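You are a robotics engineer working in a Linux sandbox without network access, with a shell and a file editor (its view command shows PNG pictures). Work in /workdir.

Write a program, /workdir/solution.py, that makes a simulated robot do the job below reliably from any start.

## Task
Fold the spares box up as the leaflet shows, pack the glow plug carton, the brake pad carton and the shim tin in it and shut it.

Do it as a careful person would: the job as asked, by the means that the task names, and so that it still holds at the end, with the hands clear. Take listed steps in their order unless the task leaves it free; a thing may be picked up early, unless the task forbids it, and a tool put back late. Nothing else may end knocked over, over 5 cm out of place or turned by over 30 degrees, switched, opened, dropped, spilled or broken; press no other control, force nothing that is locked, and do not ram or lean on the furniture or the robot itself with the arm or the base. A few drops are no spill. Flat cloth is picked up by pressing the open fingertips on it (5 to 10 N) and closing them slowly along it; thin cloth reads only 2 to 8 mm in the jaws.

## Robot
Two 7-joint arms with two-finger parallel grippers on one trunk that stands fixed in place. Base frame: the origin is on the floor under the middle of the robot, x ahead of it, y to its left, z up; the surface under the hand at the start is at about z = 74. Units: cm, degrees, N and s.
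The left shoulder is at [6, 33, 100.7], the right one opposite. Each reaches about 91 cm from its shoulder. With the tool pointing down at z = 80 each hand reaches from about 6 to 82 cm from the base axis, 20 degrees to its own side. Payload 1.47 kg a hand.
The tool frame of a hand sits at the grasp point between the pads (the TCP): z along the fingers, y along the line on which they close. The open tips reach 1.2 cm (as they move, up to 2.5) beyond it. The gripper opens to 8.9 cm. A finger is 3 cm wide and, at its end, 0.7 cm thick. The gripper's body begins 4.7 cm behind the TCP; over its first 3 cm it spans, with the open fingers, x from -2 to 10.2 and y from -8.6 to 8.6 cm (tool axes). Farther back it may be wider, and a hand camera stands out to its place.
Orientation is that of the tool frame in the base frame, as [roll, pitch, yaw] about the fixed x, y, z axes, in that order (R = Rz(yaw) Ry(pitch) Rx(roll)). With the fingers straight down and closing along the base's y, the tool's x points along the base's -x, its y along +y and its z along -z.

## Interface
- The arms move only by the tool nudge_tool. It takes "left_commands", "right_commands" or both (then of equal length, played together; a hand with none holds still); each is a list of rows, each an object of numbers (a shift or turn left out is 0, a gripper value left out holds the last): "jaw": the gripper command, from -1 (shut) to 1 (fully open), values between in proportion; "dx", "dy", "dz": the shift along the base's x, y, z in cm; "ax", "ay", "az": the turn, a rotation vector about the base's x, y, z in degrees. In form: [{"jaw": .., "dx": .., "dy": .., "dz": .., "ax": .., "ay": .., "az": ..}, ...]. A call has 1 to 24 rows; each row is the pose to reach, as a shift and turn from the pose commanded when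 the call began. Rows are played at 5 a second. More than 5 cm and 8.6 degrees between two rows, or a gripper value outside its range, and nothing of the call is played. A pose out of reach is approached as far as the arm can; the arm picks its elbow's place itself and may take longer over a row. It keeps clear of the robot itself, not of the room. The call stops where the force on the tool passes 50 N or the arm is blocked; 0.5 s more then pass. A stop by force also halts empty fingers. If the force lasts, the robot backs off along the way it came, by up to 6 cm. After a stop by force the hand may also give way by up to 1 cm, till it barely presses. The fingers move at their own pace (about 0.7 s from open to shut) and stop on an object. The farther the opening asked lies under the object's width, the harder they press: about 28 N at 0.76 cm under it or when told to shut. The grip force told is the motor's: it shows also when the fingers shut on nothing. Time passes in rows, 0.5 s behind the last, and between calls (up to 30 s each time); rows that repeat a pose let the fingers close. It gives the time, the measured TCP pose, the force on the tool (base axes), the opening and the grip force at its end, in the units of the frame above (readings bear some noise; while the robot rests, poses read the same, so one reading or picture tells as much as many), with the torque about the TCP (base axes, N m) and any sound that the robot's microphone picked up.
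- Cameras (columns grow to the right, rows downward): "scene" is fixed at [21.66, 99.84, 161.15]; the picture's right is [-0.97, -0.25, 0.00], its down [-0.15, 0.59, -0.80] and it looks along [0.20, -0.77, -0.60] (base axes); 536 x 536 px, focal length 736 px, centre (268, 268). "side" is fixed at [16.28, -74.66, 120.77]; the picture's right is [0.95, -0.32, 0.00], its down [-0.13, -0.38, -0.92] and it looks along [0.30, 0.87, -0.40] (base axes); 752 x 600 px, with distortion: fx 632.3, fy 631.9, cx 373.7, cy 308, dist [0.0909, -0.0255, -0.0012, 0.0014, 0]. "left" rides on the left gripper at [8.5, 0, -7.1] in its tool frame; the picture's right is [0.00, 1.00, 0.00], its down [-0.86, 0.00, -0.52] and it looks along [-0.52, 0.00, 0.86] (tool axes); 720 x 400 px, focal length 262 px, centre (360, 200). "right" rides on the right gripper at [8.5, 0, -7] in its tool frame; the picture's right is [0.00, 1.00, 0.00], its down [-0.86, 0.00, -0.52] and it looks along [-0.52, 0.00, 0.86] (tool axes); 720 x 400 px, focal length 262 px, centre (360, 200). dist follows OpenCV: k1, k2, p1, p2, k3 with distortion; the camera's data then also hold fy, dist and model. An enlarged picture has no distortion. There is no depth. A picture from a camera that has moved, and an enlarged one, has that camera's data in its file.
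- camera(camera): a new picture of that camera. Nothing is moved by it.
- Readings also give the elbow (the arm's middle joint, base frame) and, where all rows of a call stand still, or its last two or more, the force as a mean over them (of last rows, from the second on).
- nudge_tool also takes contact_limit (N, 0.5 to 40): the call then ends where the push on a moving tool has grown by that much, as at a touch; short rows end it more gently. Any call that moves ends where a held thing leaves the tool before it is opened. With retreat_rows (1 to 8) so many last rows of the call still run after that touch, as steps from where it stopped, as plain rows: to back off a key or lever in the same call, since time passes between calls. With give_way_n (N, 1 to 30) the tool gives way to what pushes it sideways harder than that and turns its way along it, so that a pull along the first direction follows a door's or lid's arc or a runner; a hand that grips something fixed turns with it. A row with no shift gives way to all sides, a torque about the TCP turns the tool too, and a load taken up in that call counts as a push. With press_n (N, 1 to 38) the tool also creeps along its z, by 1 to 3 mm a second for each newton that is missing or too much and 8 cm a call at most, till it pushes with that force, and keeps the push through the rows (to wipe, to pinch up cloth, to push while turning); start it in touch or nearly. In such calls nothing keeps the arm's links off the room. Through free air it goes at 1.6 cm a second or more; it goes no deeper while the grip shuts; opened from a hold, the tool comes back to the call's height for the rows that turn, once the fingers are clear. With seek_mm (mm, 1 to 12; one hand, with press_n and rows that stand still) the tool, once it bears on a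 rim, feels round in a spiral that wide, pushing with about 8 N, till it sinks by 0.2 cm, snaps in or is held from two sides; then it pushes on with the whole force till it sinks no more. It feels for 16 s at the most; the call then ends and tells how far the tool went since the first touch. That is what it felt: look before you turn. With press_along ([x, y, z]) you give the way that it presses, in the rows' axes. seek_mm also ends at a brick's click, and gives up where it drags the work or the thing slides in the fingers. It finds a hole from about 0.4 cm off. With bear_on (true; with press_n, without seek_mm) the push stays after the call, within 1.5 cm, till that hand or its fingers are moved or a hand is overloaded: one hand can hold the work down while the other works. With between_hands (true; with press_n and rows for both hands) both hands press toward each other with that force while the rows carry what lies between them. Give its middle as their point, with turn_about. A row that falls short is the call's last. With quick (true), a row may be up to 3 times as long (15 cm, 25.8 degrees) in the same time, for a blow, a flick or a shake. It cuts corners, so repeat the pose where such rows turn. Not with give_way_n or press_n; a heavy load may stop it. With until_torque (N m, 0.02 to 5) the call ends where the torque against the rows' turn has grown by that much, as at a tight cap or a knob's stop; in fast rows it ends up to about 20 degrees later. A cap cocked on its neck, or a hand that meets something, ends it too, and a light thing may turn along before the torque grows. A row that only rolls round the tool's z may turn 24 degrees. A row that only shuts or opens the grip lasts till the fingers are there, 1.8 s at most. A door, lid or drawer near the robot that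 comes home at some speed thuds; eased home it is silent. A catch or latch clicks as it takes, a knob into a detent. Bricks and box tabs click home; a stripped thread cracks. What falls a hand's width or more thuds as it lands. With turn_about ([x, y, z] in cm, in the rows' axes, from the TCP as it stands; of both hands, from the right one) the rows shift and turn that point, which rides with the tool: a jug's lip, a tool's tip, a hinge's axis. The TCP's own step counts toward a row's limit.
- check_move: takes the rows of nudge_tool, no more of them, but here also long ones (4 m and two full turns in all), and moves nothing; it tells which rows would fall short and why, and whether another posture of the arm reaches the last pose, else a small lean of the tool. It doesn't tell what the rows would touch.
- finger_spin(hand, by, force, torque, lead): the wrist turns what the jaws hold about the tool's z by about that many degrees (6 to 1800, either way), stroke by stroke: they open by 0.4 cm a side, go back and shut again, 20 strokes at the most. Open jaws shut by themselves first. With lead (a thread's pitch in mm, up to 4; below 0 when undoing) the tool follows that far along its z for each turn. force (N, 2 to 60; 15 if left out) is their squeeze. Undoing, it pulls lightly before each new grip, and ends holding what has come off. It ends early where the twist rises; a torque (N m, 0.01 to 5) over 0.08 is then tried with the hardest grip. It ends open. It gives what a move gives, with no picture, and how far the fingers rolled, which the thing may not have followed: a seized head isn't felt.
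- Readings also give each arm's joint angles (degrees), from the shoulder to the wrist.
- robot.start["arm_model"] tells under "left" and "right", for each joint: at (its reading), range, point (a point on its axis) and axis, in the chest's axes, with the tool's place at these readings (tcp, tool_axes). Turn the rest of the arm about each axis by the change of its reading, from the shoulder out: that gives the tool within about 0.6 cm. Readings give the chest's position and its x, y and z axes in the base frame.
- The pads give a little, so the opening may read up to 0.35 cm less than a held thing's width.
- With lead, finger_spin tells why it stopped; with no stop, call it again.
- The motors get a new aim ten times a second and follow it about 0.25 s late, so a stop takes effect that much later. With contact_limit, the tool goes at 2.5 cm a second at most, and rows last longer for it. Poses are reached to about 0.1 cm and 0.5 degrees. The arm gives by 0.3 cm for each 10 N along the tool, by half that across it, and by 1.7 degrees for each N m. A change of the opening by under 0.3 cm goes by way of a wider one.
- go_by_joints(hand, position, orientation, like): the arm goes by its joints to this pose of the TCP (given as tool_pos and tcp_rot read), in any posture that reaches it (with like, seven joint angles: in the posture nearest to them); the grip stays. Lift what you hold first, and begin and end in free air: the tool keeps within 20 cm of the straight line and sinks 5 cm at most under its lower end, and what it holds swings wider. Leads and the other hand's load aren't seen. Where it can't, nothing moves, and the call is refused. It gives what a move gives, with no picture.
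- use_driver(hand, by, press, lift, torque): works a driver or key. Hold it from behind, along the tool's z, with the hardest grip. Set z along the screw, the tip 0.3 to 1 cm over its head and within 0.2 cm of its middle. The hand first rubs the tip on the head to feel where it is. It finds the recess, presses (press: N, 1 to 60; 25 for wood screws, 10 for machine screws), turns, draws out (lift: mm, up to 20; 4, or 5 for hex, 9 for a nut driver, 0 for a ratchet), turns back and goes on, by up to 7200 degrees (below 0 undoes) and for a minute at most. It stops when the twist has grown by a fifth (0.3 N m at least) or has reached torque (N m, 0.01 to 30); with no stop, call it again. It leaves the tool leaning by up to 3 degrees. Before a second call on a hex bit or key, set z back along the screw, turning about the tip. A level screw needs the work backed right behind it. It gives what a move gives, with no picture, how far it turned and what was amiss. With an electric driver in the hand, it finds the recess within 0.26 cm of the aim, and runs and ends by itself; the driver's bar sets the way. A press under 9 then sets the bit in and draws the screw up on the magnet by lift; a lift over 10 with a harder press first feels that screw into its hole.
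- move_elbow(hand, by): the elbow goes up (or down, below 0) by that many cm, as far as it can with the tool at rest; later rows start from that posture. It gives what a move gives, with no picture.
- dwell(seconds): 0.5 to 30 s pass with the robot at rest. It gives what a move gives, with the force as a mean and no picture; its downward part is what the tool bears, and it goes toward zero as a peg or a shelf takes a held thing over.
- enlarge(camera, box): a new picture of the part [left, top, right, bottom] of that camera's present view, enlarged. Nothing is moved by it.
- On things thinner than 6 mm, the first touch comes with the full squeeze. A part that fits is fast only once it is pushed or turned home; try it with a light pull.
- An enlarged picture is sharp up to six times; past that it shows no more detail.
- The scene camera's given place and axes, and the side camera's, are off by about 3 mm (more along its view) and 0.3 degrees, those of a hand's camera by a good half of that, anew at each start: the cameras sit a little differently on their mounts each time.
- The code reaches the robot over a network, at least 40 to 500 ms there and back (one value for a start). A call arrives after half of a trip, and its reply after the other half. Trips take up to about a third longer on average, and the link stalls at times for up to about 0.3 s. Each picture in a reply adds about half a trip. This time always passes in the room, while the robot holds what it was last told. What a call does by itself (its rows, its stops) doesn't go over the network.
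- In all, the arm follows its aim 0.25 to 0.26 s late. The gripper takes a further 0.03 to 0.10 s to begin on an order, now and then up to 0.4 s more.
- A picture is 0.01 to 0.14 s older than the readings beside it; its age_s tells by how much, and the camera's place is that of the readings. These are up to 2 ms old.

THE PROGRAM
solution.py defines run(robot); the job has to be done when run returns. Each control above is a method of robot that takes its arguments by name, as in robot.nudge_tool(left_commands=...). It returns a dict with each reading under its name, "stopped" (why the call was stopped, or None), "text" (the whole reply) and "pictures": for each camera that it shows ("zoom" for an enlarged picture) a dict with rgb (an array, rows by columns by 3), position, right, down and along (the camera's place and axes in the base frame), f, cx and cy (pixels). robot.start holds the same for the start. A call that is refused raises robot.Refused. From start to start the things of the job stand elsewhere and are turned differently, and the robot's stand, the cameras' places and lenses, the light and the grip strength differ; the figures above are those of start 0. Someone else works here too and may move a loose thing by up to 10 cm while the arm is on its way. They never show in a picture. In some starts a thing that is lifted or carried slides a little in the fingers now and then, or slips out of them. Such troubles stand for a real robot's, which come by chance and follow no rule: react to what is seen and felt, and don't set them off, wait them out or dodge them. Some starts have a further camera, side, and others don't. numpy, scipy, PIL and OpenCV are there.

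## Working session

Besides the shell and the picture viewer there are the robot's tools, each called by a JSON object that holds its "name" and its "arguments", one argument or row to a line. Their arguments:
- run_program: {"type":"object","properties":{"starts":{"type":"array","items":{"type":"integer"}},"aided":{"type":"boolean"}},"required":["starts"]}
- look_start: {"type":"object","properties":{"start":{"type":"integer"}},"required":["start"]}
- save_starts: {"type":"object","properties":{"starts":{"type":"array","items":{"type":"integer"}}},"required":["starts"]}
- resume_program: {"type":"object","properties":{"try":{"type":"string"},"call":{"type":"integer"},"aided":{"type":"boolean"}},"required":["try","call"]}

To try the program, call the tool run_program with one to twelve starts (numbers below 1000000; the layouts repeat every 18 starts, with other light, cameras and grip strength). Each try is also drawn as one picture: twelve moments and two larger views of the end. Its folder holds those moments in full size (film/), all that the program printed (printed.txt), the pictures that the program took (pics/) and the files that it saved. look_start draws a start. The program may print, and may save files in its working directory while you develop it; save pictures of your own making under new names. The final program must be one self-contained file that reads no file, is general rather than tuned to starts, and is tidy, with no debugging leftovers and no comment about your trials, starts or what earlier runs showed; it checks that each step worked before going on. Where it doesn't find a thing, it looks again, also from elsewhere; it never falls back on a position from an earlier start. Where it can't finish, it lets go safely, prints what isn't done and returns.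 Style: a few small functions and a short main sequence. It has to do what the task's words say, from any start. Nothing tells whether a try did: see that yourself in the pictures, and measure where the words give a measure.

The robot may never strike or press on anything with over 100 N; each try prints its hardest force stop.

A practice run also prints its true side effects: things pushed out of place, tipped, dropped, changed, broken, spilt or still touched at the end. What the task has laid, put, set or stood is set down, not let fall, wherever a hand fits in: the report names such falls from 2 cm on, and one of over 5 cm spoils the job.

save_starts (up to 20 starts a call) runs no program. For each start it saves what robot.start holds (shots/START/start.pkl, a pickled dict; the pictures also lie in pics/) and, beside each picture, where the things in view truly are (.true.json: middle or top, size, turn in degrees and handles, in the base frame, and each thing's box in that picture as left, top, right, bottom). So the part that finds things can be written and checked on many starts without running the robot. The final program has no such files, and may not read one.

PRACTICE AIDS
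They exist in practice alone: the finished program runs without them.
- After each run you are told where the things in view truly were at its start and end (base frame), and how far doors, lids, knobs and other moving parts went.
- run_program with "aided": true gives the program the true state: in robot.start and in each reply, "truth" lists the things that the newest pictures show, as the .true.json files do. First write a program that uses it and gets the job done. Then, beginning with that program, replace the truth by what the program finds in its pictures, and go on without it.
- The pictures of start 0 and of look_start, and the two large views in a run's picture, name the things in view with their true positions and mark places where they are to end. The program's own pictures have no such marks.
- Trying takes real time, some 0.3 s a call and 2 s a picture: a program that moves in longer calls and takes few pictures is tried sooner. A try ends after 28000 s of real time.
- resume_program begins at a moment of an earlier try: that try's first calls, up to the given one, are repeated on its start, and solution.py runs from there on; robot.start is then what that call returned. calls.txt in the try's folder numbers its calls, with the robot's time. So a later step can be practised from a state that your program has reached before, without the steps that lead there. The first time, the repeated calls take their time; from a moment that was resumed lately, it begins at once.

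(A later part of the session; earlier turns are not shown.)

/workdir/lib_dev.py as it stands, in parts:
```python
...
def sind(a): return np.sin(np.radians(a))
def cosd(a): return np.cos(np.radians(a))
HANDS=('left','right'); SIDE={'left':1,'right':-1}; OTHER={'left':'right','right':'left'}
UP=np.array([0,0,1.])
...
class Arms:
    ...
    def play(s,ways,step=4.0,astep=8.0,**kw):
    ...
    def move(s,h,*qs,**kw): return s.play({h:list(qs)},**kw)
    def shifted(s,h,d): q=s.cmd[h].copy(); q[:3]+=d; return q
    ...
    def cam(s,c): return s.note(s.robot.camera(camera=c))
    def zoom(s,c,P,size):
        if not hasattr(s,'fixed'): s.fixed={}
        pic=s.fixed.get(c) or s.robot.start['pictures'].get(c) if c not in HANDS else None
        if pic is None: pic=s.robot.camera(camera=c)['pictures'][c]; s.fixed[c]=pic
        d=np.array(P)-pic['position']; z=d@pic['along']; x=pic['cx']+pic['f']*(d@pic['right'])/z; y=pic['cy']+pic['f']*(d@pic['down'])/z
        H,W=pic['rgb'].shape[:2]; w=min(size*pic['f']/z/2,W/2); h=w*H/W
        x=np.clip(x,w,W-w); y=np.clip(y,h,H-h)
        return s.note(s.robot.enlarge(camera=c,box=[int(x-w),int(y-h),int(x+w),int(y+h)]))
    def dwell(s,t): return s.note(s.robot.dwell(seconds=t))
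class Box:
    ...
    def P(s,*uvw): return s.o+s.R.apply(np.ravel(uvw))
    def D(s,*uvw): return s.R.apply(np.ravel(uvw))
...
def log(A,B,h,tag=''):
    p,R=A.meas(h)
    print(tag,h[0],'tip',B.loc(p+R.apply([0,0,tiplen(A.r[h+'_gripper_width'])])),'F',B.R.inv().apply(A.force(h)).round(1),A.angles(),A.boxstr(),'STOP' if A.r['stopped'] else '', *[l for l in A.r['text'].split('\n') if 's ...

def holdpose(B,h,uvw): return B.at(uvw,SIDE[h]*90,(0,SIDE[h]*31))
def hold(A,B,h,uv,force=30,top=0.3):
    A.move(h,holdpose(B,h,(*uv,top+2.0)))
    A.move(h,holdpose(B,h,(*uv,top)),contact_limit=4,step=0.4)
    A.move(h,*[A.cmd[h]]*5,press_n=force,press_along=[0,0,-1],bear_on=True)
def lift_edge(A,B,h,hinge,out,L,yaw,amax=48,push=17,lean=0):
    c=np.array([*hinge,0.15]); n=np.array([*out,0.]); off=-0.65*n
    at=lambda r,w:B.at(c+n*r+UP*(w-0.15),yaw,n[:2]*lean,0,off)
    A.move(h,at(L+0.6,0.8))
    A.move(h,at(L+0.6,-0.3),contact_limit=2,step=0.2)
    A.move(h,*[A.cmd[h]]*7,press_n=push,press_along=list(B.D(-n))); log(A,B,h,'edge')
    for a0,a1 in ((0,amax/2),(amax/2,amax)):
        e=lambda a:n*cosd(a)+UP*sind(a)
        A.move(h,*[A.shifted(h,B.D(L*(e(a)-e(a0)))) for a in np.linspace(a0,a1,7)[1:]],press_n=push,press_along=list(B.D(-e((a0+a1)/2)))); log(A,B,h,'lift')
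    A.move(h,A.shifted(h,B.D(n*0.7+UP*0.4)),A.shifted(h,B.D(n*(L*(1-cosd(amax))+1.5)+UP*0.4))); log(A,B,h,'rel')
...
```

{"name": "resume_program", "arguments": {
  "try": "012_start0",
  "call": 7,
  "aided": true
}}

```text
start 0: the program ran to its end; ended at 109 s after 37 calls; force stops 0; side effects: spares box is still touched; picture: runs/014_start0/film.png
truly, at the start (base frame, cm): spares box middle [42.0, -3.0, 74.1], turned -86.0 degrees; glow plug carton middle [30.9, 18.3, 74.9], turned -6.0 degrees; spares box inside top [42.2, -3.0, 74.3], turned -86.0 degrees; brake pad carton middle [39.6, 17.0, 74.9], turned -138.0 degrees; shim tin middle [38.9, -19.8, 74.9], turned -121.0 degrees; spares box right side middle [42.7, -12.8, 74.1], turned to 0.0 degrees (shut 90.0, open 0.0); spares box right back ear middle [52.0, -12.1, 74.1], turned to 0.0 degrees (shut 90.0, open 0.0); spares box right front ear middle [33.2, -13.4, 74.1], turned to -0.0 degrees (shut 90.0, open 0.0); spares box back wall middle [51.3, -2.4, 74.1], turned to -0.0 degrees (shut 90.0, open 0.0); spares box front wall middle [32.7, -3.7, 74.1], turned to -0.0 degrees (shut 90.0, open 0.0); spares box wall top middle [30.3, -3.8, 74.1], turned to -0.0 degrees (shut 90.0, open 0.0); spares box right lid wing middle [61.0, -10.5, 74.1], turned to 0.0 degrees (shut 90.0, open 0.0); spares box inner wall middle [27.8, -4.0, 74.1], turned to 0.0 degrees (shut 90.0, open 0.0); spares box lid middle [60.1, -1.8, 74.1], turned to 0.0 degrees (shut 90.0, open 0.0); spares box left side middle [41.4, 6.8, 74.1], turned to 0.0 degrees (shut 90.0, open 0.0); spares box left back ear middle [50.6, 7.4, 74.1], turned to 0.0 degrees (shut 90.0, open 0.0)
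truly, at the end (base frame, cm): spares box middle [42.5, -3.2, 74.1], turned -86.0 degrees; glow plug carton middle [30.9, 18.3, 74.9], turned -6.0 degrees; spares box inside top [42.7, -3.2, 74.3], turned -86.0 degrees; brake pad carton middle [39.6, 17.0, 74.9], turned -138.0 degrees; shim tin middle [38.9, -19.8, 74.9], turned -121.0 degrees; spares box right side middle [43.1, -11.2, 76.3], turned to 79.8 degrees (shut 90.0, open 0.0); spares box left side middle [41.8, 6.6, 74.2], turned to 0.2 degrees (shut 90.0, open 0.0); spares box right back ear middle [52.3, -10.6, 76.2], turned to -0.4 degrees (shut 90.0, open 0.0); spares box front wall middle [33.2, -3.9, 74.2], turned to 0.0 degrees (shut 90.0, open 0.0); spares box back wall middle [51.8, -2.5, 74.1], turned to 0.1 degrees (shut 90.0, open 0.0); spares box left back ear middle [51.0, 7.2, 74.2], turned to 0.1 degrees (shut 90.0, open 0.0); spares box left front ear middle [32.3, 5.9, 74.2], turned to 0.0 degrees (shut 90.0, open 0.0); spares box right front ear middle [33.6, -11.9, 76.3], turned to -0.4 degrees (shut 90.0, open 0.0); spares box wall top middle [30.7, -4.0, 74.2], turned to -0.0 degrees (shut 90.0, open 0.0); spares box inner wall middle [28.3, -4.2, 74.2], turned to -0.0 degrees (shut 90.0, open 0.0); spares box right lid wing middle [61.5, -10.7, 74.2], turned to -0.0 degrees (shut 90.0, open 0.0)
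truly, parts that move: spares box right side turns from 90 (shut) to 0 (open) degrees: 0 at the start, 0 to 134.3 on the way, 79.8 at the end; spares box right back ear turns from 90 (shut) to 0 (open) degrees: 0 at the start, -0.4 to 0.1 on the way, -0.4 at the end; spares box right front ear turns from 90 (shut) to 0 (open) degrees: -0 at the start, -0.4 to -0 on the way, -0.4 at the end; spares box back wall turns from 90 (shut) to 0 (open) degrees: -0 at the start, -0 to 0.1 on the way, 0.1 at the end; spares box front wall turns from 90 (shut) to 0 (open) degrees: -0 at the start, -0 to -0 on the way, 0 at the end; spares box wall top turns from 90 (shut) to 0 (open) degrees: -0 at the start, -0 to -0 on the way, -0 at the end; spares box right lid wing turns from 90 (shut) to 0 (open) degrees: 0 at the start, 0 to 0 on the way, -0 at the end; spares box inner wall turns from 90 (shut) to 0 (open) degrees: 0 at the start, 0 to 0 on the way, -0 at the end
start r tip [  1.55 -12.92   0.04] F [ 0.1 -0.1  0.3]  box [42.2, -3.1, 74.1] -86.0 t0 STOP
[179.9, 0.1, 4.0] 0.0 [0.01, -0.01, 0.01]
edge r tip [  1.67 -12.42   0.  ] F [  0.1 -12.6   3.6]  box [42.2, -3.1, 74.1] -86.0 t0 
[179.0, 0.2, 3.2] 0.0 [-0.4, -0.03, 0.01] [1.9, -17.7, 5.5]
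up r tip [  1.68 -12.42   0.  ] F [  0.9 -16.1   1.8]  box [42.2, -3.1, 74.1] -86.0 t0 
up r tip [  1.68 -12.38   0.13] F [  1.1 -16.4  -1. ] RS=2 box [42.2, -3.1, 74.1] -86.0 t0 
up r tip [  1.7  -12.36   0.35] F [  2.6 -16.5  -0.5] RS=5 box [42.2, -3.1, 74.1] -86.0 t0 
up r tip [  1.71 -12.32   0.63] F [  2.4 -15.9  -0.3] RS=8 box [42.2, -3.1, 74.1] -86.0 t0 
up r tip [  1.7  -12.27   0.78] F [  2.9 -16.9   0.2] RS=11 box [42.2, -3.1, 74.1] -86.0 t0 
up r tip [  1.71 -12.24   0.95] F [  2.8 -15.4  -0.3] RS=13 box [42.2, -3.1, 74.1] -86.0 t0 
lift r tip [  1.76 -10.35   3.56] F [ -1.8 -10.5   9. ] RS=58 box [42.3, -3.0, 74.1] -86.0 t0 
rel r tip [  1.59 -12.72   3.54] F [-0.2 -0.5  0.1] RS=26 box [42.3, -3.0, 74.1] -86.0 t0 
max 0 r tip [ 2.02 -6.15  2.92] F [-1.3 -2.2  2. ] RS=125 box [42.3, -3.1, 74.1] -86.0 t0 
  rest 64.0 63.9
max 0 r tip [ 2.09 -6.12  2.92] F [ 0.4 -2.6  1.6] RS=126 box [42.3, -3.1, 74.1] -86.0 t0 
  rest 67.5 67.4
max 3 r tip [ 2.06 -6.21  3.  ] F [ 0.9 -2.1  1.9] RS=124 box [42.3, -3.1, 74.1] -86.0 t0 
  rest 71.8 71.8
max 10 r tip [ 2.16 -6.19  2.99] F [-1.3 -2.8  0.2] RS=125 box [42.4, -3.1, 74.1] -86.0 t0 
  rest 74.1 74.1
max 0 r tip [ 2.07 -5.88  2.77] F [ 1.  -1.4  2.8] RS=132 box [42.4, -3.1, 74.1] -86.0 t0 
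  rest 75.6 75.6
max 3 r tip [ 2.03 -5.84  2.71] F [-0.4 -2.3  1.3] RS=133 box [42.5, -3.2, 74.1] -86.0 t0 
  rest 78.2 78.2
max 10 r tip [ 2.01 -5.78  2.64] F [-0.6 -1.5  2.7] RS=134 box [42.5, -3.2, 74.1] -86.0 t0 
  rest 79.8 79.8
```

```bash
cd /workdir
python3 - <<'E'
s=open('lib_dev.py').read()
s=s[:s.index('def lift_edge(')]
s+='''
def lift_edge(A,B,h,hinge,out,L,yaw,amax=48,push=17,lean=4):
    c=np.array([*hinge,0.15]); n=np.array([*out,0.]); off=-0.65*n
    at=lambda r,w:B.at(c+n*r+UP*(w-0.15),yaw,n[:2]*lean,0,off)
    A.move(h,at(L+0.6,0.8))
    A.move(h,at(L+0.6,-0.2),contact_limit=2,step=0.2)
    A.move(h,*[A.cmd[h]]*9,*[A.shifted(h,UP*0.1*i) for i in range(1,13)],press_n=push,press_along=list(B.D(-n))); log(A,B,h,'edge')
    e=lambda a:n*cosd(a)+UP*sind(a); a0=np.degrees(1/L)
    A.move(h,*[A.shifted(h,B.D(L*(e(a)-e(a0)))) for a in np.linspace(a0,amax,11)[1:]],press_n=push,press_along=list(B.D(-e((a0+amax)/2)))); log(A,B,h,'lift')
    A.move(h,A.shifted(h,B.D(n*0.7+UP*0.4)),A.shifted(h,B.D(n*(L*(1-cosd(amax))+1.8)+UP*0.4))); log(A,B,h,'rel')
def overfold(A,B,h,hinge,out,L,yaw,amax,wait=3,r=None):
    c=np.array([*hinge,0.15]); n=np.array([*out,0.]); r=r or L-0.8
    def at(x,w,lean): return B.at(c+n*x+UP*(w-0.15),yaw,n[:2]*lean,0,-0.65*n)
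    def arc(a): return at(r*cosd(a)+0.15*sind(a),0.15+r*sind(a)-0.15*cosd(a),np.interp(a,[20,60],[10,15]))
    A.move(h,at(L+0.8,0.5,10),at(L-0.3,0.5,10),*[arc(a) for a in np.linspace(20,amax,12)],arc(amax),arc(amax)); log(A,B,h,'max')
    A.dwell(wait)
    A.move(h,*[at(r*cosd(a)+0.4,r*sind(a)+0.4,15) for a in np.arange(amax-10,80,-15)],at(2.2,r+0.3,15),at(2.5,7,15)); log(A,B,h,'back')
FINGER=np.array([(1.55,0),(1.55,-0.65),(0.8,-1.3),(-0.8,-1.3),(-1.55,-0.65),(-1.55,0)])
def fold_ear(A,B,h,end,amax,wait=1):
    s=SIDE[h]; c=np.array([6.8*end,7.6*s]); F=FINGER*[1,s]
    def at(a,gap,w=1.4,r=3.6,clear=0):
        e=np.array([end*cosd(a),-s*sind(a)]); n=np.array([end*sind(a),s*cosd(a)])
        k=np.exp(-(F@n)*4); p=k@F/k.sum()
        pad=c+e*(r-p@e)+n*(0.15+clear-(F@n).min())
        if gap is None: gap=7.8-s*pad[1]
        return B.at((pad[0],pad[1]+s*gap/2,w),s*180,gap=gap)
    A.move(h,at(0,5.5,7,clear=2),at(0,5.5,clear=2),*[at(a,5.5) for a in np.linspace(0,115,12)]); log(A,B,h,'ear')
    A.move(h,at(120,4.6),at(125,3.9),*[at(a,None) for a in np.linspace(130,amax,4)]); log(A,B,h,'pinch')
    A.dwell(wait)
    A.move(h,at(130,4),at(110,5.5),at(95,5.5),at(80,5.5),at(75,5.5,7)); log(A,B,h,'back')
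def swap(A,B,h,tip,uv,force=30):
    """h becomes the worker, the other hand the holder"""
    s=SIDE[h]; o=OTHER[h]
    A.move(h,A.shifted(h,UP*8))
    A.play({h:[B.at(tip,s*180)],o:[holdpose(B,o,(*uv,8))]})
    hold(A,B,o,uv,force); log(A,B,o,'hold')
'''
open('lib_dev.py','w').write(s)
E
cat lib_dev.py > solution.py; cat >> solution.py <<'E'
def run(robot):
    A=Arms(robot); B=Box(A)
    A.play({h:[B.at((0,SIDE[h]*16,10),SIDE[h]*135)] for h in HANDS})
    for h in ('right','left'):
        s=SIDE[h]; o=OTHER[h]; B=Box(A)
        swap(A,B,h,(2,s*13.3,8),(1,-s*2.5))
        lift_edge(A,B,h,(2,s*7.6),(0,s),4.25,s*180)
        overfold(A,B,h,(2,s*7.6),(0,s),4.25,s*180,138)
        A.cam(o)
    for h in ('left','right'):
        s=SIDE[h]; o=OTHER[h]; B=Box(A)
        if h=='right': swap(A,B,h,(-9,s*13,8),(0,-s*3),20)
        fold_ear(A,B,h,-1,160)
        fold_ear(A,B,h,1,160)
        A.move(h,B.at((9,s*13,8),s*180))
        A.cam(o)
    A.move(h,B.at((15,s*18,14),s*180))
    A.zoom('side',B.P(0,0,2),36)
E
```

```text
(no output)
```

{"name": "run_program", "arguments": {
  "starts": [0],
  "aided": true
}}

```text
start 0: the program ran to its end; ended at 115 s after 56 calls; force stops 0; side effects: spares box is still touched; picture: runs/015_start0/film.png
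truly, at the start (base frame, cm): spares box middle [42.0, -3.0, 74.1], turned -86.0 degrees; glow plug carton middle [30.9, 18.3, 74.9], turned -6.0 degrees; spares box inside top [42.2, -3.0, 74.3], turned -86.0 degrees; brake pad carton middle [39.6, 17.0, 74.9], turned -138.0 degrees; shim tin middle [38.9, -19.8, 74.9], turned -121.0 degrees; spares box right side middle [42.7, -12.8, 74.1], turned to 0.0 degrees (shut 90.0, open 0.0); spares box right back ear middle [52.0, -12.1, 74.1], turned to 0.0 degrees (shut 90.0, open 0.0); spares box right front ear middle [33.2, -13.4, 74.1], turned to -0.0 degrees (shut 90.0, open 0.0); spares box back wall middle [51.3, -2.4, 74.1], turned to -0.0 degrees (shut 90.0, open 0.0); spares box front wall middle [32.7, -3.7, 74.1], turned to -0.0 degrees (shut 90.0, open 0.0); spares box wall top middle [30.3, -3.8, 74.1], turned to -0.0 degrees (shut 90.0, open 0.0); spares box right lid wing middle [61.0, -10.5, 74.1], turned to 0.0 degrees (shut 90.0, open 0.0); spares box inner wall middle [27.8, -4.0, 74.1], turned to 0.0 degrees (shut 90.0, open 0.0); spares box lid middle [60.1, -1.8, 74.1], turned to 0.0 degrees (shut 90.0, open 0.0); spares box left side middle [41.4, 6.8, 74.1], turned to 0.0 degrees (shut 90.0, open 0.0); spares box left back ear middle [50.6, 7.4, 74.1], turned to 0.0 degrees (shut 90.0, open 0.0)
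truly, at the end (base frame, cm): spares box middle [43.2, -3.2, 74.1], turned -86.0 degrees; glow plug carton middle [30.9, 18.3, 74.9], turned -6.0 degrees; spares box inside top [43.3, -3.2, 74.3], turned -86.0 degrees; brake pad carton middle [39.6, 17.0, 74.9], turned -138.0 degrees; shim tin middle [38.9, -19.8, 74.9], turned -121.0 degrees; spares box left side middle [42.5, 6.5, 74.1], turned to 0.1 degrees (shut 90.0, open 0.0); spares box back wall middle [52.5, -2.7, 74.1], turned to 0.1 degrees (shut 90.0, open 0.0); spares box front wall middle [33.8, -3.8, 74.2], turned to 0.0 degrees (shut 90.0, open 0.0); spares box left back ear middle [51.8, 7.1, 74.2], turned to 0.2 degrees (shut 90.0, open 0.0); spares box left front ear middle [33.0, 5.9, 74.2], turned to 0.0 degrees (shut 90.0, open 0.0); spares box wall top middle [31.4, -4.0, 74.2], turned to -0.0 degrees (shut 90.0, open 0.0); spares box right side middle [43.8, -13.0, 74.2], turned to 0.1 degrees (shut 90.0, open 0.0); spares box inner wall middle [28.9, -4.2, 74.2], turned to -0.0 degrees (shut 90.0, open 0.0); spares box right back ear middle [53.0, -12.4, 74.2], turned to 0.2 degrees (shut 90.0, open 0.0); spares box right front ear middle [34.3, -13.6, 74.2], turned to 0.1 degrees (shut 90.0, open 0.0); spares box lid middle [61.2, -2.1, 74.2], turned to -0.1 degrees (shut 90.0, open 0.0)
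truly, parts that move: spares box right side turns from 90 (shut) to 0 (open) degrees: 0 at the start, 0 to 0.1 on the way, 0.1 at the end; spares box right back ear turns from 90 (shut) to 0 (open) degrees: 0 at the start, 0 to 0.2 on the way, 0.2 at the end; spares box right front ear turns from 90 (shut) to 0 (open) degrees: -0 at the start, -0 to 0.1 on the way, 0.1 at the end; spares box back wall turns from 90 (shut) to 0 (open) degrees: -0 at the start, -0 to 0.1 on the way, 0.1 at the end; spares box front wall turns from 90 (shut) to 0 (open) degrees: -0 at the start, -0 to -0 on the way, 0 at the end; spares box wall top turns from 90 (shut) to 0 (open) degrees: -0 at the start, -0 to -0 on the way, -0 at the end; spares box right lid wing turns from 90 (shut) to 0 (open) degrees: 0 at the start, 0 to 0 on the way, 0 at the end; spares box inner wall turns from 90 (shut) to 0 (open) degrees: 0 at the start, 0 to 0 on the way, -0 at the end
hold l tip [1.05 2.53 0.99] F [-6.7  7.  24.3]  box [42.1, -3.0, 74.1] -86.0 t0 
edge r tip [ 1.81 -5.15  1.19] F [0.3 0.1 0.2]  box [42.1, -3.1, 74.1] -86.0 t0 
lift r tip [ 1.89 -3.11  1.39] F [  2.1 -20.3 -11.9]  box [42.5, -2.9, 74.1] -86.0 t0 
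rel r tip [ 2.04 -4.97  2.44] F [ 0.  -1.  -0.2]  box [42.5, -3.0, 74.1] -86.0 t0 
max r tip [ 1.83 -5.7   2.45] F [-0.1 -0.3  0.1]  box [42.5, -3.0, 74.1] -86.0 t0 
back r tip [  1.96 -10.86   6.79] F [ 0.4 -0.  -0.3]  box [42.5, -3.0, 74.1] -86.0 t0 
hold r tip [ 0.96 -2.37  1.  ] F [-9.7 -3.6 25.2]  box [42.4, -2.9, 74.1] -86.0 t0 
edge l tip [2.01 4.99 1.14] F [ 0.6  2.5 -1.5]  box [42.5, -2.9, 74.1] -86.0 t0 
lift l tip [2.19 3.15 1.44] F [ 2.7 21.2 -9.5]  box [43.1, -3.2, 74.1] -86.0 t0 
rel l tip [2.07 4.94 2.83] F [0.4 1.1 0.3]  box [43.1, -3.2, 74.1] -86.0 t0 
max l tip [1.93 5.73 2.41] F [ 0.3 -0.  -0.5]  box [43.1, -3.2, 74.1] -86.0 t0 
back l tip [ 1.93 10.87  6.51] F [0.2 0.1 0.7]  box [43.1, -3.2, 74.1] -86.0 t0 
ear l tip [-7.05  7.2   1.2 ] F [ 0.8  0.3 -0.7]  box [43.1, -3.2, 74.1] -86.0 t0 
pinch l tip [-5.16  7.02  1.23] F [ 0.1 -0.5 -0.6]  box [43.1, -3.2, 74.1] -86.0 t0 
back l tip [-9.41  7.47  6.81] F [ 0.6 -0.7 -0.6]  box [43.1, -3.2, 74.1] -86.0 t0 
ear l tip [7.   7.1  1.09] F [ 0.1 -0.4  0.5]  box [43.2, -3.2, 74.1] -86.0 t0 
pinch l tip [4.98 6.97 1.27] F [ 0.2 -0.2 -0.7]  box [43.2, -3.2, 74.1] -86.0 t0 
back l tip [9.59 7.49 6.89] F [-0.2  0.5  0.1]  box [43.2, -3.2, 74.1] -86.0 t0 
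hold l tip [0.11 2.91 1.  ] F [-5.1  3.8 17.6]  box [43.1, -3.2, 74.1] -86.0 t0 
ear r tip [-6.97 -7.05  1.47] F [ 0.3 -0.2  0.3]  box [43.1, -3.2, 74.1] -86.0 t0 
pinch r tip [-4.97 -6.96  1.44] F [0.  0.2 0.3]  box [43.1, -3.2, 74.1] -86.0 t0 
back r tip [-9.61 -7.28  7.11] F [ 0.5 -0.1  0.3]  box [43.1, -3.2, 74.1] -86.0 t0 
ear r tip [ 6.96 -7.01  1.53] F [-0.1  0.3  0.1]  box [43.1, -3.2, 74.1] -86.0 t0 
pinch r tip [ 4.98 -6.97  1.47] F [-0.3  0.5  0.2]  box [43.1, -3.2, 74.1] -86.0 t0 
back r tip [ 9.33 -7.47  7.05] F [0.4 0.6 0.2]  box [43.2, -3.2, 74.1] -86.0 t0
```

```bash
cd /workdir && ls && cat lib_dev.py
```

```text
lib_dev.py
montage.py
ortho.py
pics
runs
shots
solution.py
start0
tmp
import numpy as np
from scipy.spatial.transform import Rotation as Ro
np.set_printoptions(precision=2,suppress=True,linewidth=200)
def rot(r): return Ro.from_euler('xyz',r,degrees=True)
DOWN=rot([180,0,180])
def Rz(a): return Ro.from_euler('z',a,degrees=True)
def sind(a): return np.sin(np.radians(a))
def cosd(a): return np.cos(np.radians(a))
HANDS=('left','right'); SIDE={'left':1,'right':-1}; OTHER={'left':'right','right':'left'}
UP=np.array([0,0,1.])
SHORT={'left side':'LS','right side':'RS','left front ear':'LF','right front ear':'RF','left back ear':'LB','right back ear':'RB','front wall':'FW','wall top':'WT','inner wall':'IW','back wall':'BW','lid':'LID','left lid wing':'LW','right lid wing':'RW','lid flap':'FL'}
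def tiplen(w): return float(np.interp(w,[0,2.2,4.44,6.7,8.9],[2.44,2.48,2.36,1.95,1.24]))
# pose = [x,y,z (TCP), yaw, leanx, leany (rotvec deg), gap]
def orient(q): return Ro.from_rotvec([q[4],q[5],0],degrees=True)*Rz(q[3])*DOWN
class Arms:
    def __init__(s,robot):
        s.robot=robot; s.r=robot.start; s.cmd={}; s.T={}; s.dirty={h:True for h in HANDS}
        for h in HANDS:
            s.cmd[h]=np.array([0,0,0,SIDE[h]*150.,0,0,max(0,s.r[h+'_gripper_width'])]); s.sync(h)
            if s.cmd[h][6]<0.2: s.cmd[h][6]=0
        s.note(s.r)
    def note(s,r):
        if 'left_tool_pos' in r: s.r=r
        s.fresh=[]
        for t in r.get('truth',[]): s.T[t['name']]=t; s.fresh.append(t['name'])
        return r
    def meas(s,h): return np.array(s.r[h+'_tool_pos']),rot(s.r[h+'_tcp_rot'])
    def sync(s,h):
        p,R=s.meas(h); q=s.cmd[h].copy(); q[:3]=p
        ax=-R.apply([0,0,1]); c=np.cross(UP,ax); n=np.linalg.norm(c)
        q[4:6]=c[:2]/max(n,1e-9)*np.degrees(np.arctan2(n,ax[2]))
        yaw=(Ro.from_rotvec([q[4],q[5],0],degrees=True).inv()*R*DOWN.inv()).as_rotvec(degrees=True)[2]
        q[3]+=(yaw-q[3]+180)%360-180; s.cmd[h]=q
    def force(s,h): return np.array(s.r.get(h+'_mean force',s.r[h+'_wrist_force']))
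    def angles(s):
        return ' '.join(f"{v}={s.T['spares box '+k]['now']:.0f}" for k,v in SHORT.items() if 'spares box '+k in s.fresh and abs(s.T['spares box '+k]['now'])>0.9)
    def ang(s,v): return s.T['spares box '+{b:a for a,b in SHORT.items()}[v]]['now']
    def boxstr(s):
        b=s.T['spares box']; return f"box {b['centre']} {b['yaw']} t{b['tilt']}"
    def play(s,ways,step=4.0,astep=8.0,**kw):
        hs=list(ways); rows={h:[s.cmd[h]] for h in hs}
        for k in range(len(ways[hs[0]])):
            n=1
            for h in hs:
                d=ways[h][k]-rows[h][-1]
                n=max(n,int(np.ceil(np.linalg.norm(d[:3])/step-1e-6)),int(np.ceil((abs(d[3])+np.linalg.norm(d[4:6]))/astep-1e-6)))
            for h in hs: rows[h]+=list(np.linspace(rows[h][-1],ways[h][k],n+1)[1:])
        N=len(rows[hs[0]])-1; per=int(np.ceil(N/np.ceil(N/21))) if N>24 or max(abs(rows[h][-1][3]-rows[h][0][3]) for h in hs)>150 else 24
        for k in range(1,N+1,per):
            args={}
            for h in hs:
                q0=s.cmd[h]; L=[]; g=q0[6]
                for q in rows[h][k:k+per]:
                    row=dict(zip(['dx','dy','dz','ax','ay','az'],map(float,[*(q[:3]-q0[:3]),*(orient(q)*orient(q0).inv()).as_rotvec(degrees=True)])))
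                    if abs(q[6]-g)>1e-6: row['jaw']=float(np.clip(q[6]/4.45-1,-1,1)); g=q[6]
                    L.append(row)
                args[h+'_commands']=L
            s.note(s.robot.nudge_tool(**args,**kw))
            bad=False
            for h in hs:
                s.cmd[h]=rows[h][k:k+per][-1].copy()
                p,R=s.meas(h); short=[l for l in s.r['text'].split('\n') if 'short by' in l or 'reach' in l]
                if s.r['stopped'] or 'press_n' in kw or short:
                    if short or not ('press_n' in kw or 'contact_limit' in kw): print('SHORT',h,s.cmd[h],p,s.r['stopped'],short); bad=True
                    s.sync(h); s.dirty[h]=True
                elif s.dirty[h] and k+per>N and np.linalg.norm(s.force(h))<2.5: s.sync(h); s.dirty[h]=False
            if s.r['stopped'] or bad: break
        return s.r
    def move(s,h,*qs,**kw): return s.play({h:list(qs)},**kw)
    def shifted(s,h,d): q=s.cmd[h].copy(); q[:3]+=d; return q
    def jaw(s,h,g): q=s.cmd[h].copy(); q[6]=g; return s.move(h,q)
    def cam(s,c): return s.note(s.robot.camera(camera=c))
    def zoom(s,c,P,size):
        if not hasattr(s,'fixed'): s.fixed={}
        pic=s.fixed.get(c) or s.robot.start['pictures'].get(c) if c not in HANDS else None
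        if pic is None: pic=s.robot.camera(camera=c)['pictures'][c]; s.fixed[c]=pic
        d=np.array(P)-pic['position']; z=d@pic['along']; x=pic['cx']+pic['f']*(d@pic['right'])/z; y=pic['cy']+pic['f']*(d@pic['down'])/z
        H,W=pic['rgb'].shape[:2]; w=min(size*pic['f']/z/2,W/2); h=w*H/W
        x=np.clip(x,w,W-w); y=np.clip(y,h,H-h)
        return s.note(s.robot.enlarge(camera=c,box=[int(x-w),int(y-h),int(x+w),int(y+h)]))
    def dwell(s,t): return s.note(s.robot.dwell(seconds=t))
class Box:
    def __init__(s,A):
        b=A.T['spares box']; s.o=np.array([*b['centre'][:2],74.0]); s.a=b['yaw']+90; s.R=Rz(s.a)
    def P(s,*uvw): return s.o+s.R.apply(np.ravel(uvw))
    def D(s,*uvw): return s.R.apply(np.ravel(uvw))
    def loc(s,p): return s.R.inv().apply(np.array(p)-s.o)
    def at(s,uvw,yaw,lean=(0,0),gap=0,off=(0,0,0)):
        """fingertip middle (plus off, box axes before leaning) at uvw; lean = degrees the hand leans toward (u,v)"""
        l=s.D(-lean[1],lean[0],0); q=np.array([0,0,0,yaw+s.a,l[0],l[1],gap])
        q[:3]=s.P(uvw)+Ro.from_rotvec(l,degrees=True).apply(UP*tiplen(gap)-s.D(off)); return q
def log(A,B,h,tag=''):
    p,R=A.meas(h)
    print(tag,h[0],'tip',B.loc(p+R.apply([0,0,tiplen(A.r[h+'_gripper_width'])])),'F',B.R.inv().apply(A.force(h)).round(1),A.angles(),A.boxstr(),'STOP' if A.r['stopped'] else '', *[l for l in A.r['text'].split('\n') if 'sound' in l or 'click' in l or 'heard' in l])

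def holdpose(B,h,uvw): return B.at(uvw,SIDE[h]*90,(0,SIDE[h]*31))
def hold(A,B,h,uv,force=30,top=0.3):
    A.move(h,holdpose(B,h,(*uv,top+2.0)))
    A.move(h,holdpose(B,h,(*uv,top)),contact_limit=4,step=0.4)
    A.move(h,*[A.cmd[h]]*5,press_n=force,press_along=[0,0,-1],bear_on=True)

def lift_edge(A,B,h,hinge,out,L,yaw,amax=48,push=17,lean=4):
    c=np.array([*hinge,0.15]); n=np.array([*out,0.]); off=-0.65*n
    at=lambda r,w:B.at(c+n*r+UP*(w-0.15),yaw,n[:2]*lean,0,off)
    A.move(h,at(L+0.6,0.8))
    A.move(h,at(L+0.6,-0.2),contact_limit=2,step=0.2)
    A.move(h,*[A.cmd[h]]*9,*[A.shifted(h,UP*0.1*i) for i in range(1,13)],press_n=push,press_along=list(B.D(-n))); log(A,B,h,'edge')
    e=lambda a:n*cosd(a)+UP*sind(a); a0=np.degrees(1/L)
    A.move(h,*[A.shifted(h,B.D(L*(e(a)-e(a0)))) for a in np.linspace(a0,amax,11)[1:]],press_n=push,press_along=list(B.D(-e((a0+amax)/2)))); log(A,B,h,'lift')
    A.move(h,A.shifted(h,B.D(n*0.7+UP*0.4)),A.shifted(h,B.D(n*(L*(1-cosd(amax))+1.8)+UP*0.4))); log(A,B,h,'rel')
def overfold(A,B,h,hinge,out,L,yaw,amax,wait=3,r=None):
    c=np.array([*hinge,0.15]); n=np.array([*out,0.]); r=r or L-0.8
    def at(x,w,lean): return B.at(c+n*x+UP*(w-0.15),yaw,n[:2]*lean,0,-0.65*n)
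    def arc(a): return at(r*cosd(a)+0.15*sind(a),0.15+r*sind(a)-0.15*cosd(a),np.interp(a,[20,60],[10,15]))
    A.move(h,at(L+0.8,0.5,10),at(L-0.3,0.5,10),*[arc(a) for a in np.linspace(20,amax,12)],arc(amax),arc(amax)); log(A,B,h,'max')
    A.dwell(wait)
    A.move(h,*[at(r*cosd(a)+0.4,r*sind(a)+0.4,15) for a in np.arange(amax-10,80,-15)],at(2.2,r+0.3,15),at(2.5,7,15)); log(A,B,h,'back')
FINGER=np.array([(1.55,0),(1.55,-0.65),(0.8,-1.3),(-0.8,-1.3),(-1.55,-0.65),(-1.55,0)])
def fold_ear(A,B,h,end,amax,wait=1):
    s=SIDE[h]; c=np.array([6.8*end,7.6*s]); F=FINGER*[1,s]
    def at(a,gap,w=1.4,r=3.6,clear=0):
        e=np.array([end*cosd(a),-s*sind(a)]); n=np.array([end*sind(a),s*cosd(a)])
        k=np.exp(-(F@n)*4); p=k@F/k.sum()
        pad=c+e*(r-p@e)+n*(0.15+clear-(F@n).min())
        if gap is None: gap=7.8-s*pad[1]
        return B.at((pad[0],pad[1]+s*gap/2,w),s*180,gap=gap)
    A.move(h,at(0,5.5,7,clear=2),at(0,5.5,clear=2),*[at(a,5.5) for a in np.linspace(0,115,12)]); log(A,B,h,'ear')
    A.move(h,at(120,4.6),at(125,3.9),*[at(a,None) for a in np.linspace(130,amax,4)]); log(A,B,h,'pinch')
    A.dwell(wait)
    A.move(h,at(130,4),at(110,5.5),at(95,5.5),at(80,5.5),at(75,5.5,7)); log(A,B,h,'back')
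def swap(A,B,h,tip,uv,force=30):
    """h becomes the worker, the other hand the holder"""
    s=SIDE[h]; o=OTHER[h]
    A.move(h,A.shifted(h,UP*8))
    A.play({h:[B.at(tip,s*180)],o:[holdpose(B,o,(*uv,8))]})
    hold(A,B,o,uv,force); log(A,B,o,'hold')
```

```bash
cd /workdir && diff lib_dev.py solution.py; cat runs/015_start0/printed.txt | head -80; cat ortho.py montage.py
```

```text
136a137,154
> def run(robot):
>     A=Arms(robot); B=Box(A)
>     A.play({h:[B.at((0,SIDE[h]*16,10),SIDE[h]*135)] for h in HANDS})
>     for h in ('right','left'):
>         s=SIDE[h]; o=OTHER[h]; B=Box(A)
>         swap(A,B,h,(2,s*13.3,8),(1,-s*2.5))
>         lift_edge(A,B,h,(2,s*7.6),(0,s),4.25,s*180)
>         overfold(A,B,h,(2,s*7.6),(0,s),4.25,s*180,138)
>         A.cam(o)
>     for h in ('left','right'):
>         s=SIDE[h]; o=OTHER[h]; B=Box(A)
>         if h=='right': swap(A,B,h,(-9,s*13,8),(0,-s*3),20)
>         fold_ear(A,B,h,-1,160)
>         fold_ear(A,B,h,1,160)
>         A.move(h,B.at((9,s*13,8),s*180))
>         A.cam(o)
>     A.move(h,B.at((15,s*18,14),s*180))
>     A.zoom('side',B.P(0,0,2),36)
hold l tip [1.05 2.53 0.99] F [-6.7  7.  24.3]  box [42.1, -3.0, 74.1] -86.0 t0 
edge r tip [ 1.81 -5.15  1.19] F [0.3 0.1 0.2]  box [42.1, -3.1, 74.1] -86.0 t0 
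lift r tip [ 1.89 -3.11  1.39] F [  2.1 -20.3 -11.9]  box [42.5, -2.9, 74.1] -86.0 t0 
rel r tip [ 2.04 -4.97  2.44] F [ 0.  -1.  -0.2]  box [42.5, -3.0, 74.1] -86.0 t0 
max r tip [ 1.83 -5.7   2.45] F [-0.1 -0.3  0.1]  box [42.5, -3.0, 74.1] -86.0 t0 
back r tip [  1.96 -10.86   6.79] F [ 0.4 -0.  -0.3]  box [42.5, -3.0, 74.1] -86.0 t0 
hold r tip [ 0.96 -2.37  1.  ] F [-9.7 -3.6 25.2]  box [42.4, -2.9, 74.1] -86.0 t0 
edge l tip [2.01 4.99 1.14] F [ 0.6  2.5 -1.5]  box [42.5, -2.9, 74.1] -86.0 t0 
lift l tip [2.19 3.15 1.44] F [ 2.7 21.2 -9.5]  box [43.1, -3.2, 74.1] -86.0 t0 
rel l tip [2.07 4.94 2.83] F [0.4 1.1 0.3]  box [43.1, -3.2, 74.1] -86.0 t0 
max l tip [1.93 5.73 2.41] F [ 0.3 -0.  -0.5]  box [43.1, -3.2, 74.1] -86.0 t0 
back l tip [ 1.93 10.87  6.51] F [0.2 0.1 0.7]  box [43.1, -3.2, 74.1] -86.0 t0 
ear l tip [-7.05  7.2   1.2 ] F [ 0.8  0.3 -0.7]  box [43.1, -3.2, 74.1] -86.0 t0 
pinch l tip [-5.16  7.02  1.23] F [ 0.1 -0.5 -0.6]  box [43.1, -3.2, 74.1] -86.0 t0 
back l tip [-9.41  7.47  6.81] F [ 0.6 -0.7 -0.6]  box [43.1, -3.2, 74.1] -86.0 t0 
ear l tip [7.   7.1  1.09] F [ 0.1 -0.4  0.5]  box [43.2, -3.2, 74.1] -86.0 t0 
pinch l tip [4.98 6.97 1.27] F [ 0.2 -0.2 -0.7]  box [43.2, -3.2, 74.1] -86.0 t0 
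back l tip [9.59 7.49 6.89] F [-0.2  0.5  0.1]  box [43.2, -3.2, 74.1] -86.0 t0 
hold l tip [0.11 2.91 1.  ] F [-5.1  3.8 17.6]  box [43.1, -3.2, 74.1] -86.0 t0 
ear r tip [-6.97 -7.05  1.47] F [ 0.3 -0.2  0.3]  box [43.1, -3.2, 74.1] -86.0 t0 
pinch r tip [-4.97 -6.96  1.44] F [0.  0.2 0.3]  box [43.1, -3.2, 74.1] -86.0 t0 
back r tip [-9.61 -7.28  7.11] F [ 0.5 -0.1  0.3]  box [43.1, -3.2, 74.1] -86.0 t0 
ear r tip [ 6.96 -7.01  1.53] F [-0.1  0.3  0.1]  box [43.1, -3.2, 74.1] -86.0 t0 
pinch r tip [ 4.98 -6.97  1.47] F [-0.3  0.5  0.2]  box [43.1, -3.2, 74.1] -86.0 t0 
back r tip [ 9.33 -7.47  7.05] F [0.4 0.6 0.2]  box [43.2, -3.2, 74.1] -86.0 t0 
import json, numpy as np, cv2
def load(f):
    c=json.load(open(f[:-4]+'.json')); c={k:(np.array(v) if isinstance(v,list) else v) for k,v in c.items()}
    c['rgb']=cv2.imread(f)[:,:,::-1].copy(); return c
def proj(c,P):
    d=P-c['position']; z=d@c['along']; x=d@c['right']/z; y=d@c['down']/z
    if 'dist' in c:
        k1,k2,p1,p2,k3=c['dist']; r=x*x+y*y; g=1+k1*r+k2*r*r+k3*r**3
        x,y=x*g+2*p1*x*y+p2*(r+2*x*x), y*g+p1*(r+2*y*y)+2*p2*x*y
    return c['cx']+c['f']*x, c['cy']+c.get('fy',c['f'])*y
def ortho(c,org,ang,z,ur,vr,s):
    a=np.radians(ang); eu=np.array([np.cos(a),np.sin(a),0]); ev=np.array([-np.sin(a),np.cos(a),0])
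    U,V=np.meshgrid(np.arange(ur[0],ur[1],1/s),np.arange(vr[1],vr[0],-1/s))
    P=np.array([org[0],org[1],z])+U[...,None]*eu+V[...,None]*ev
    x,y=proj(c,P)
    return cv2.remap(c['rgb'],(x-0.5).astype('f4'),(y-0.5).astype('f4'),cv2.INTER_CUBIC)
def grid(im,ur,vr,s):
    im=im.copy(); o=im.copy()
    for u in range(int(np.ceil(ur[0])),int(ur[1])+1):
        x=int((u-ur[0])*s); cv2.line(o,(x,0),(x,im.shape[0]),(255,0,0) if u%5==0 else (0,0,255),1); cv2.putText(im,str(u),(x+2,12),0,0.4,(0,0,0))
    for v in range(int(np.ceil(vr[0])),int(vr[1])+1):
        y=int((vr[1]-v)*s); cv2.line(o,(0,y),(im.shape[1],y),(255,0,0) if v%5==0 else (0,0,255),1); cv2.putText(im,str(v),(2,y-2),0,0.4,(0,0,0))
    return cv2.addWeighted(im,0.75,o,0.25,0)
import sys
from PIL import Image
def montage(files,out,cols,scale=1,rot=0):
    ims=[Image.open(f).convert('RGB').rotate(rot) for f in files]
    W=int(max(i.width for i in ims)*scale);H=int(max(i.height for i in ims)*scale)
    M=Image.new('RGB',(W*cols,H*((len(ims)+cols-1)//cols)))
    for k,i in enumerate(ims): M.paste(i.resize((int(i.width*scale),int(i.height*scale)),Image.LANCZOS),((k%cols)*W,(k//cols)*H))
    M.save(out)
if __name__=='__main__':
    montage(sys.argv[5:],sys.argv[1],int(sys.argv[2]),float(sys.argv[3]),int(sys.argv[4]))
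```

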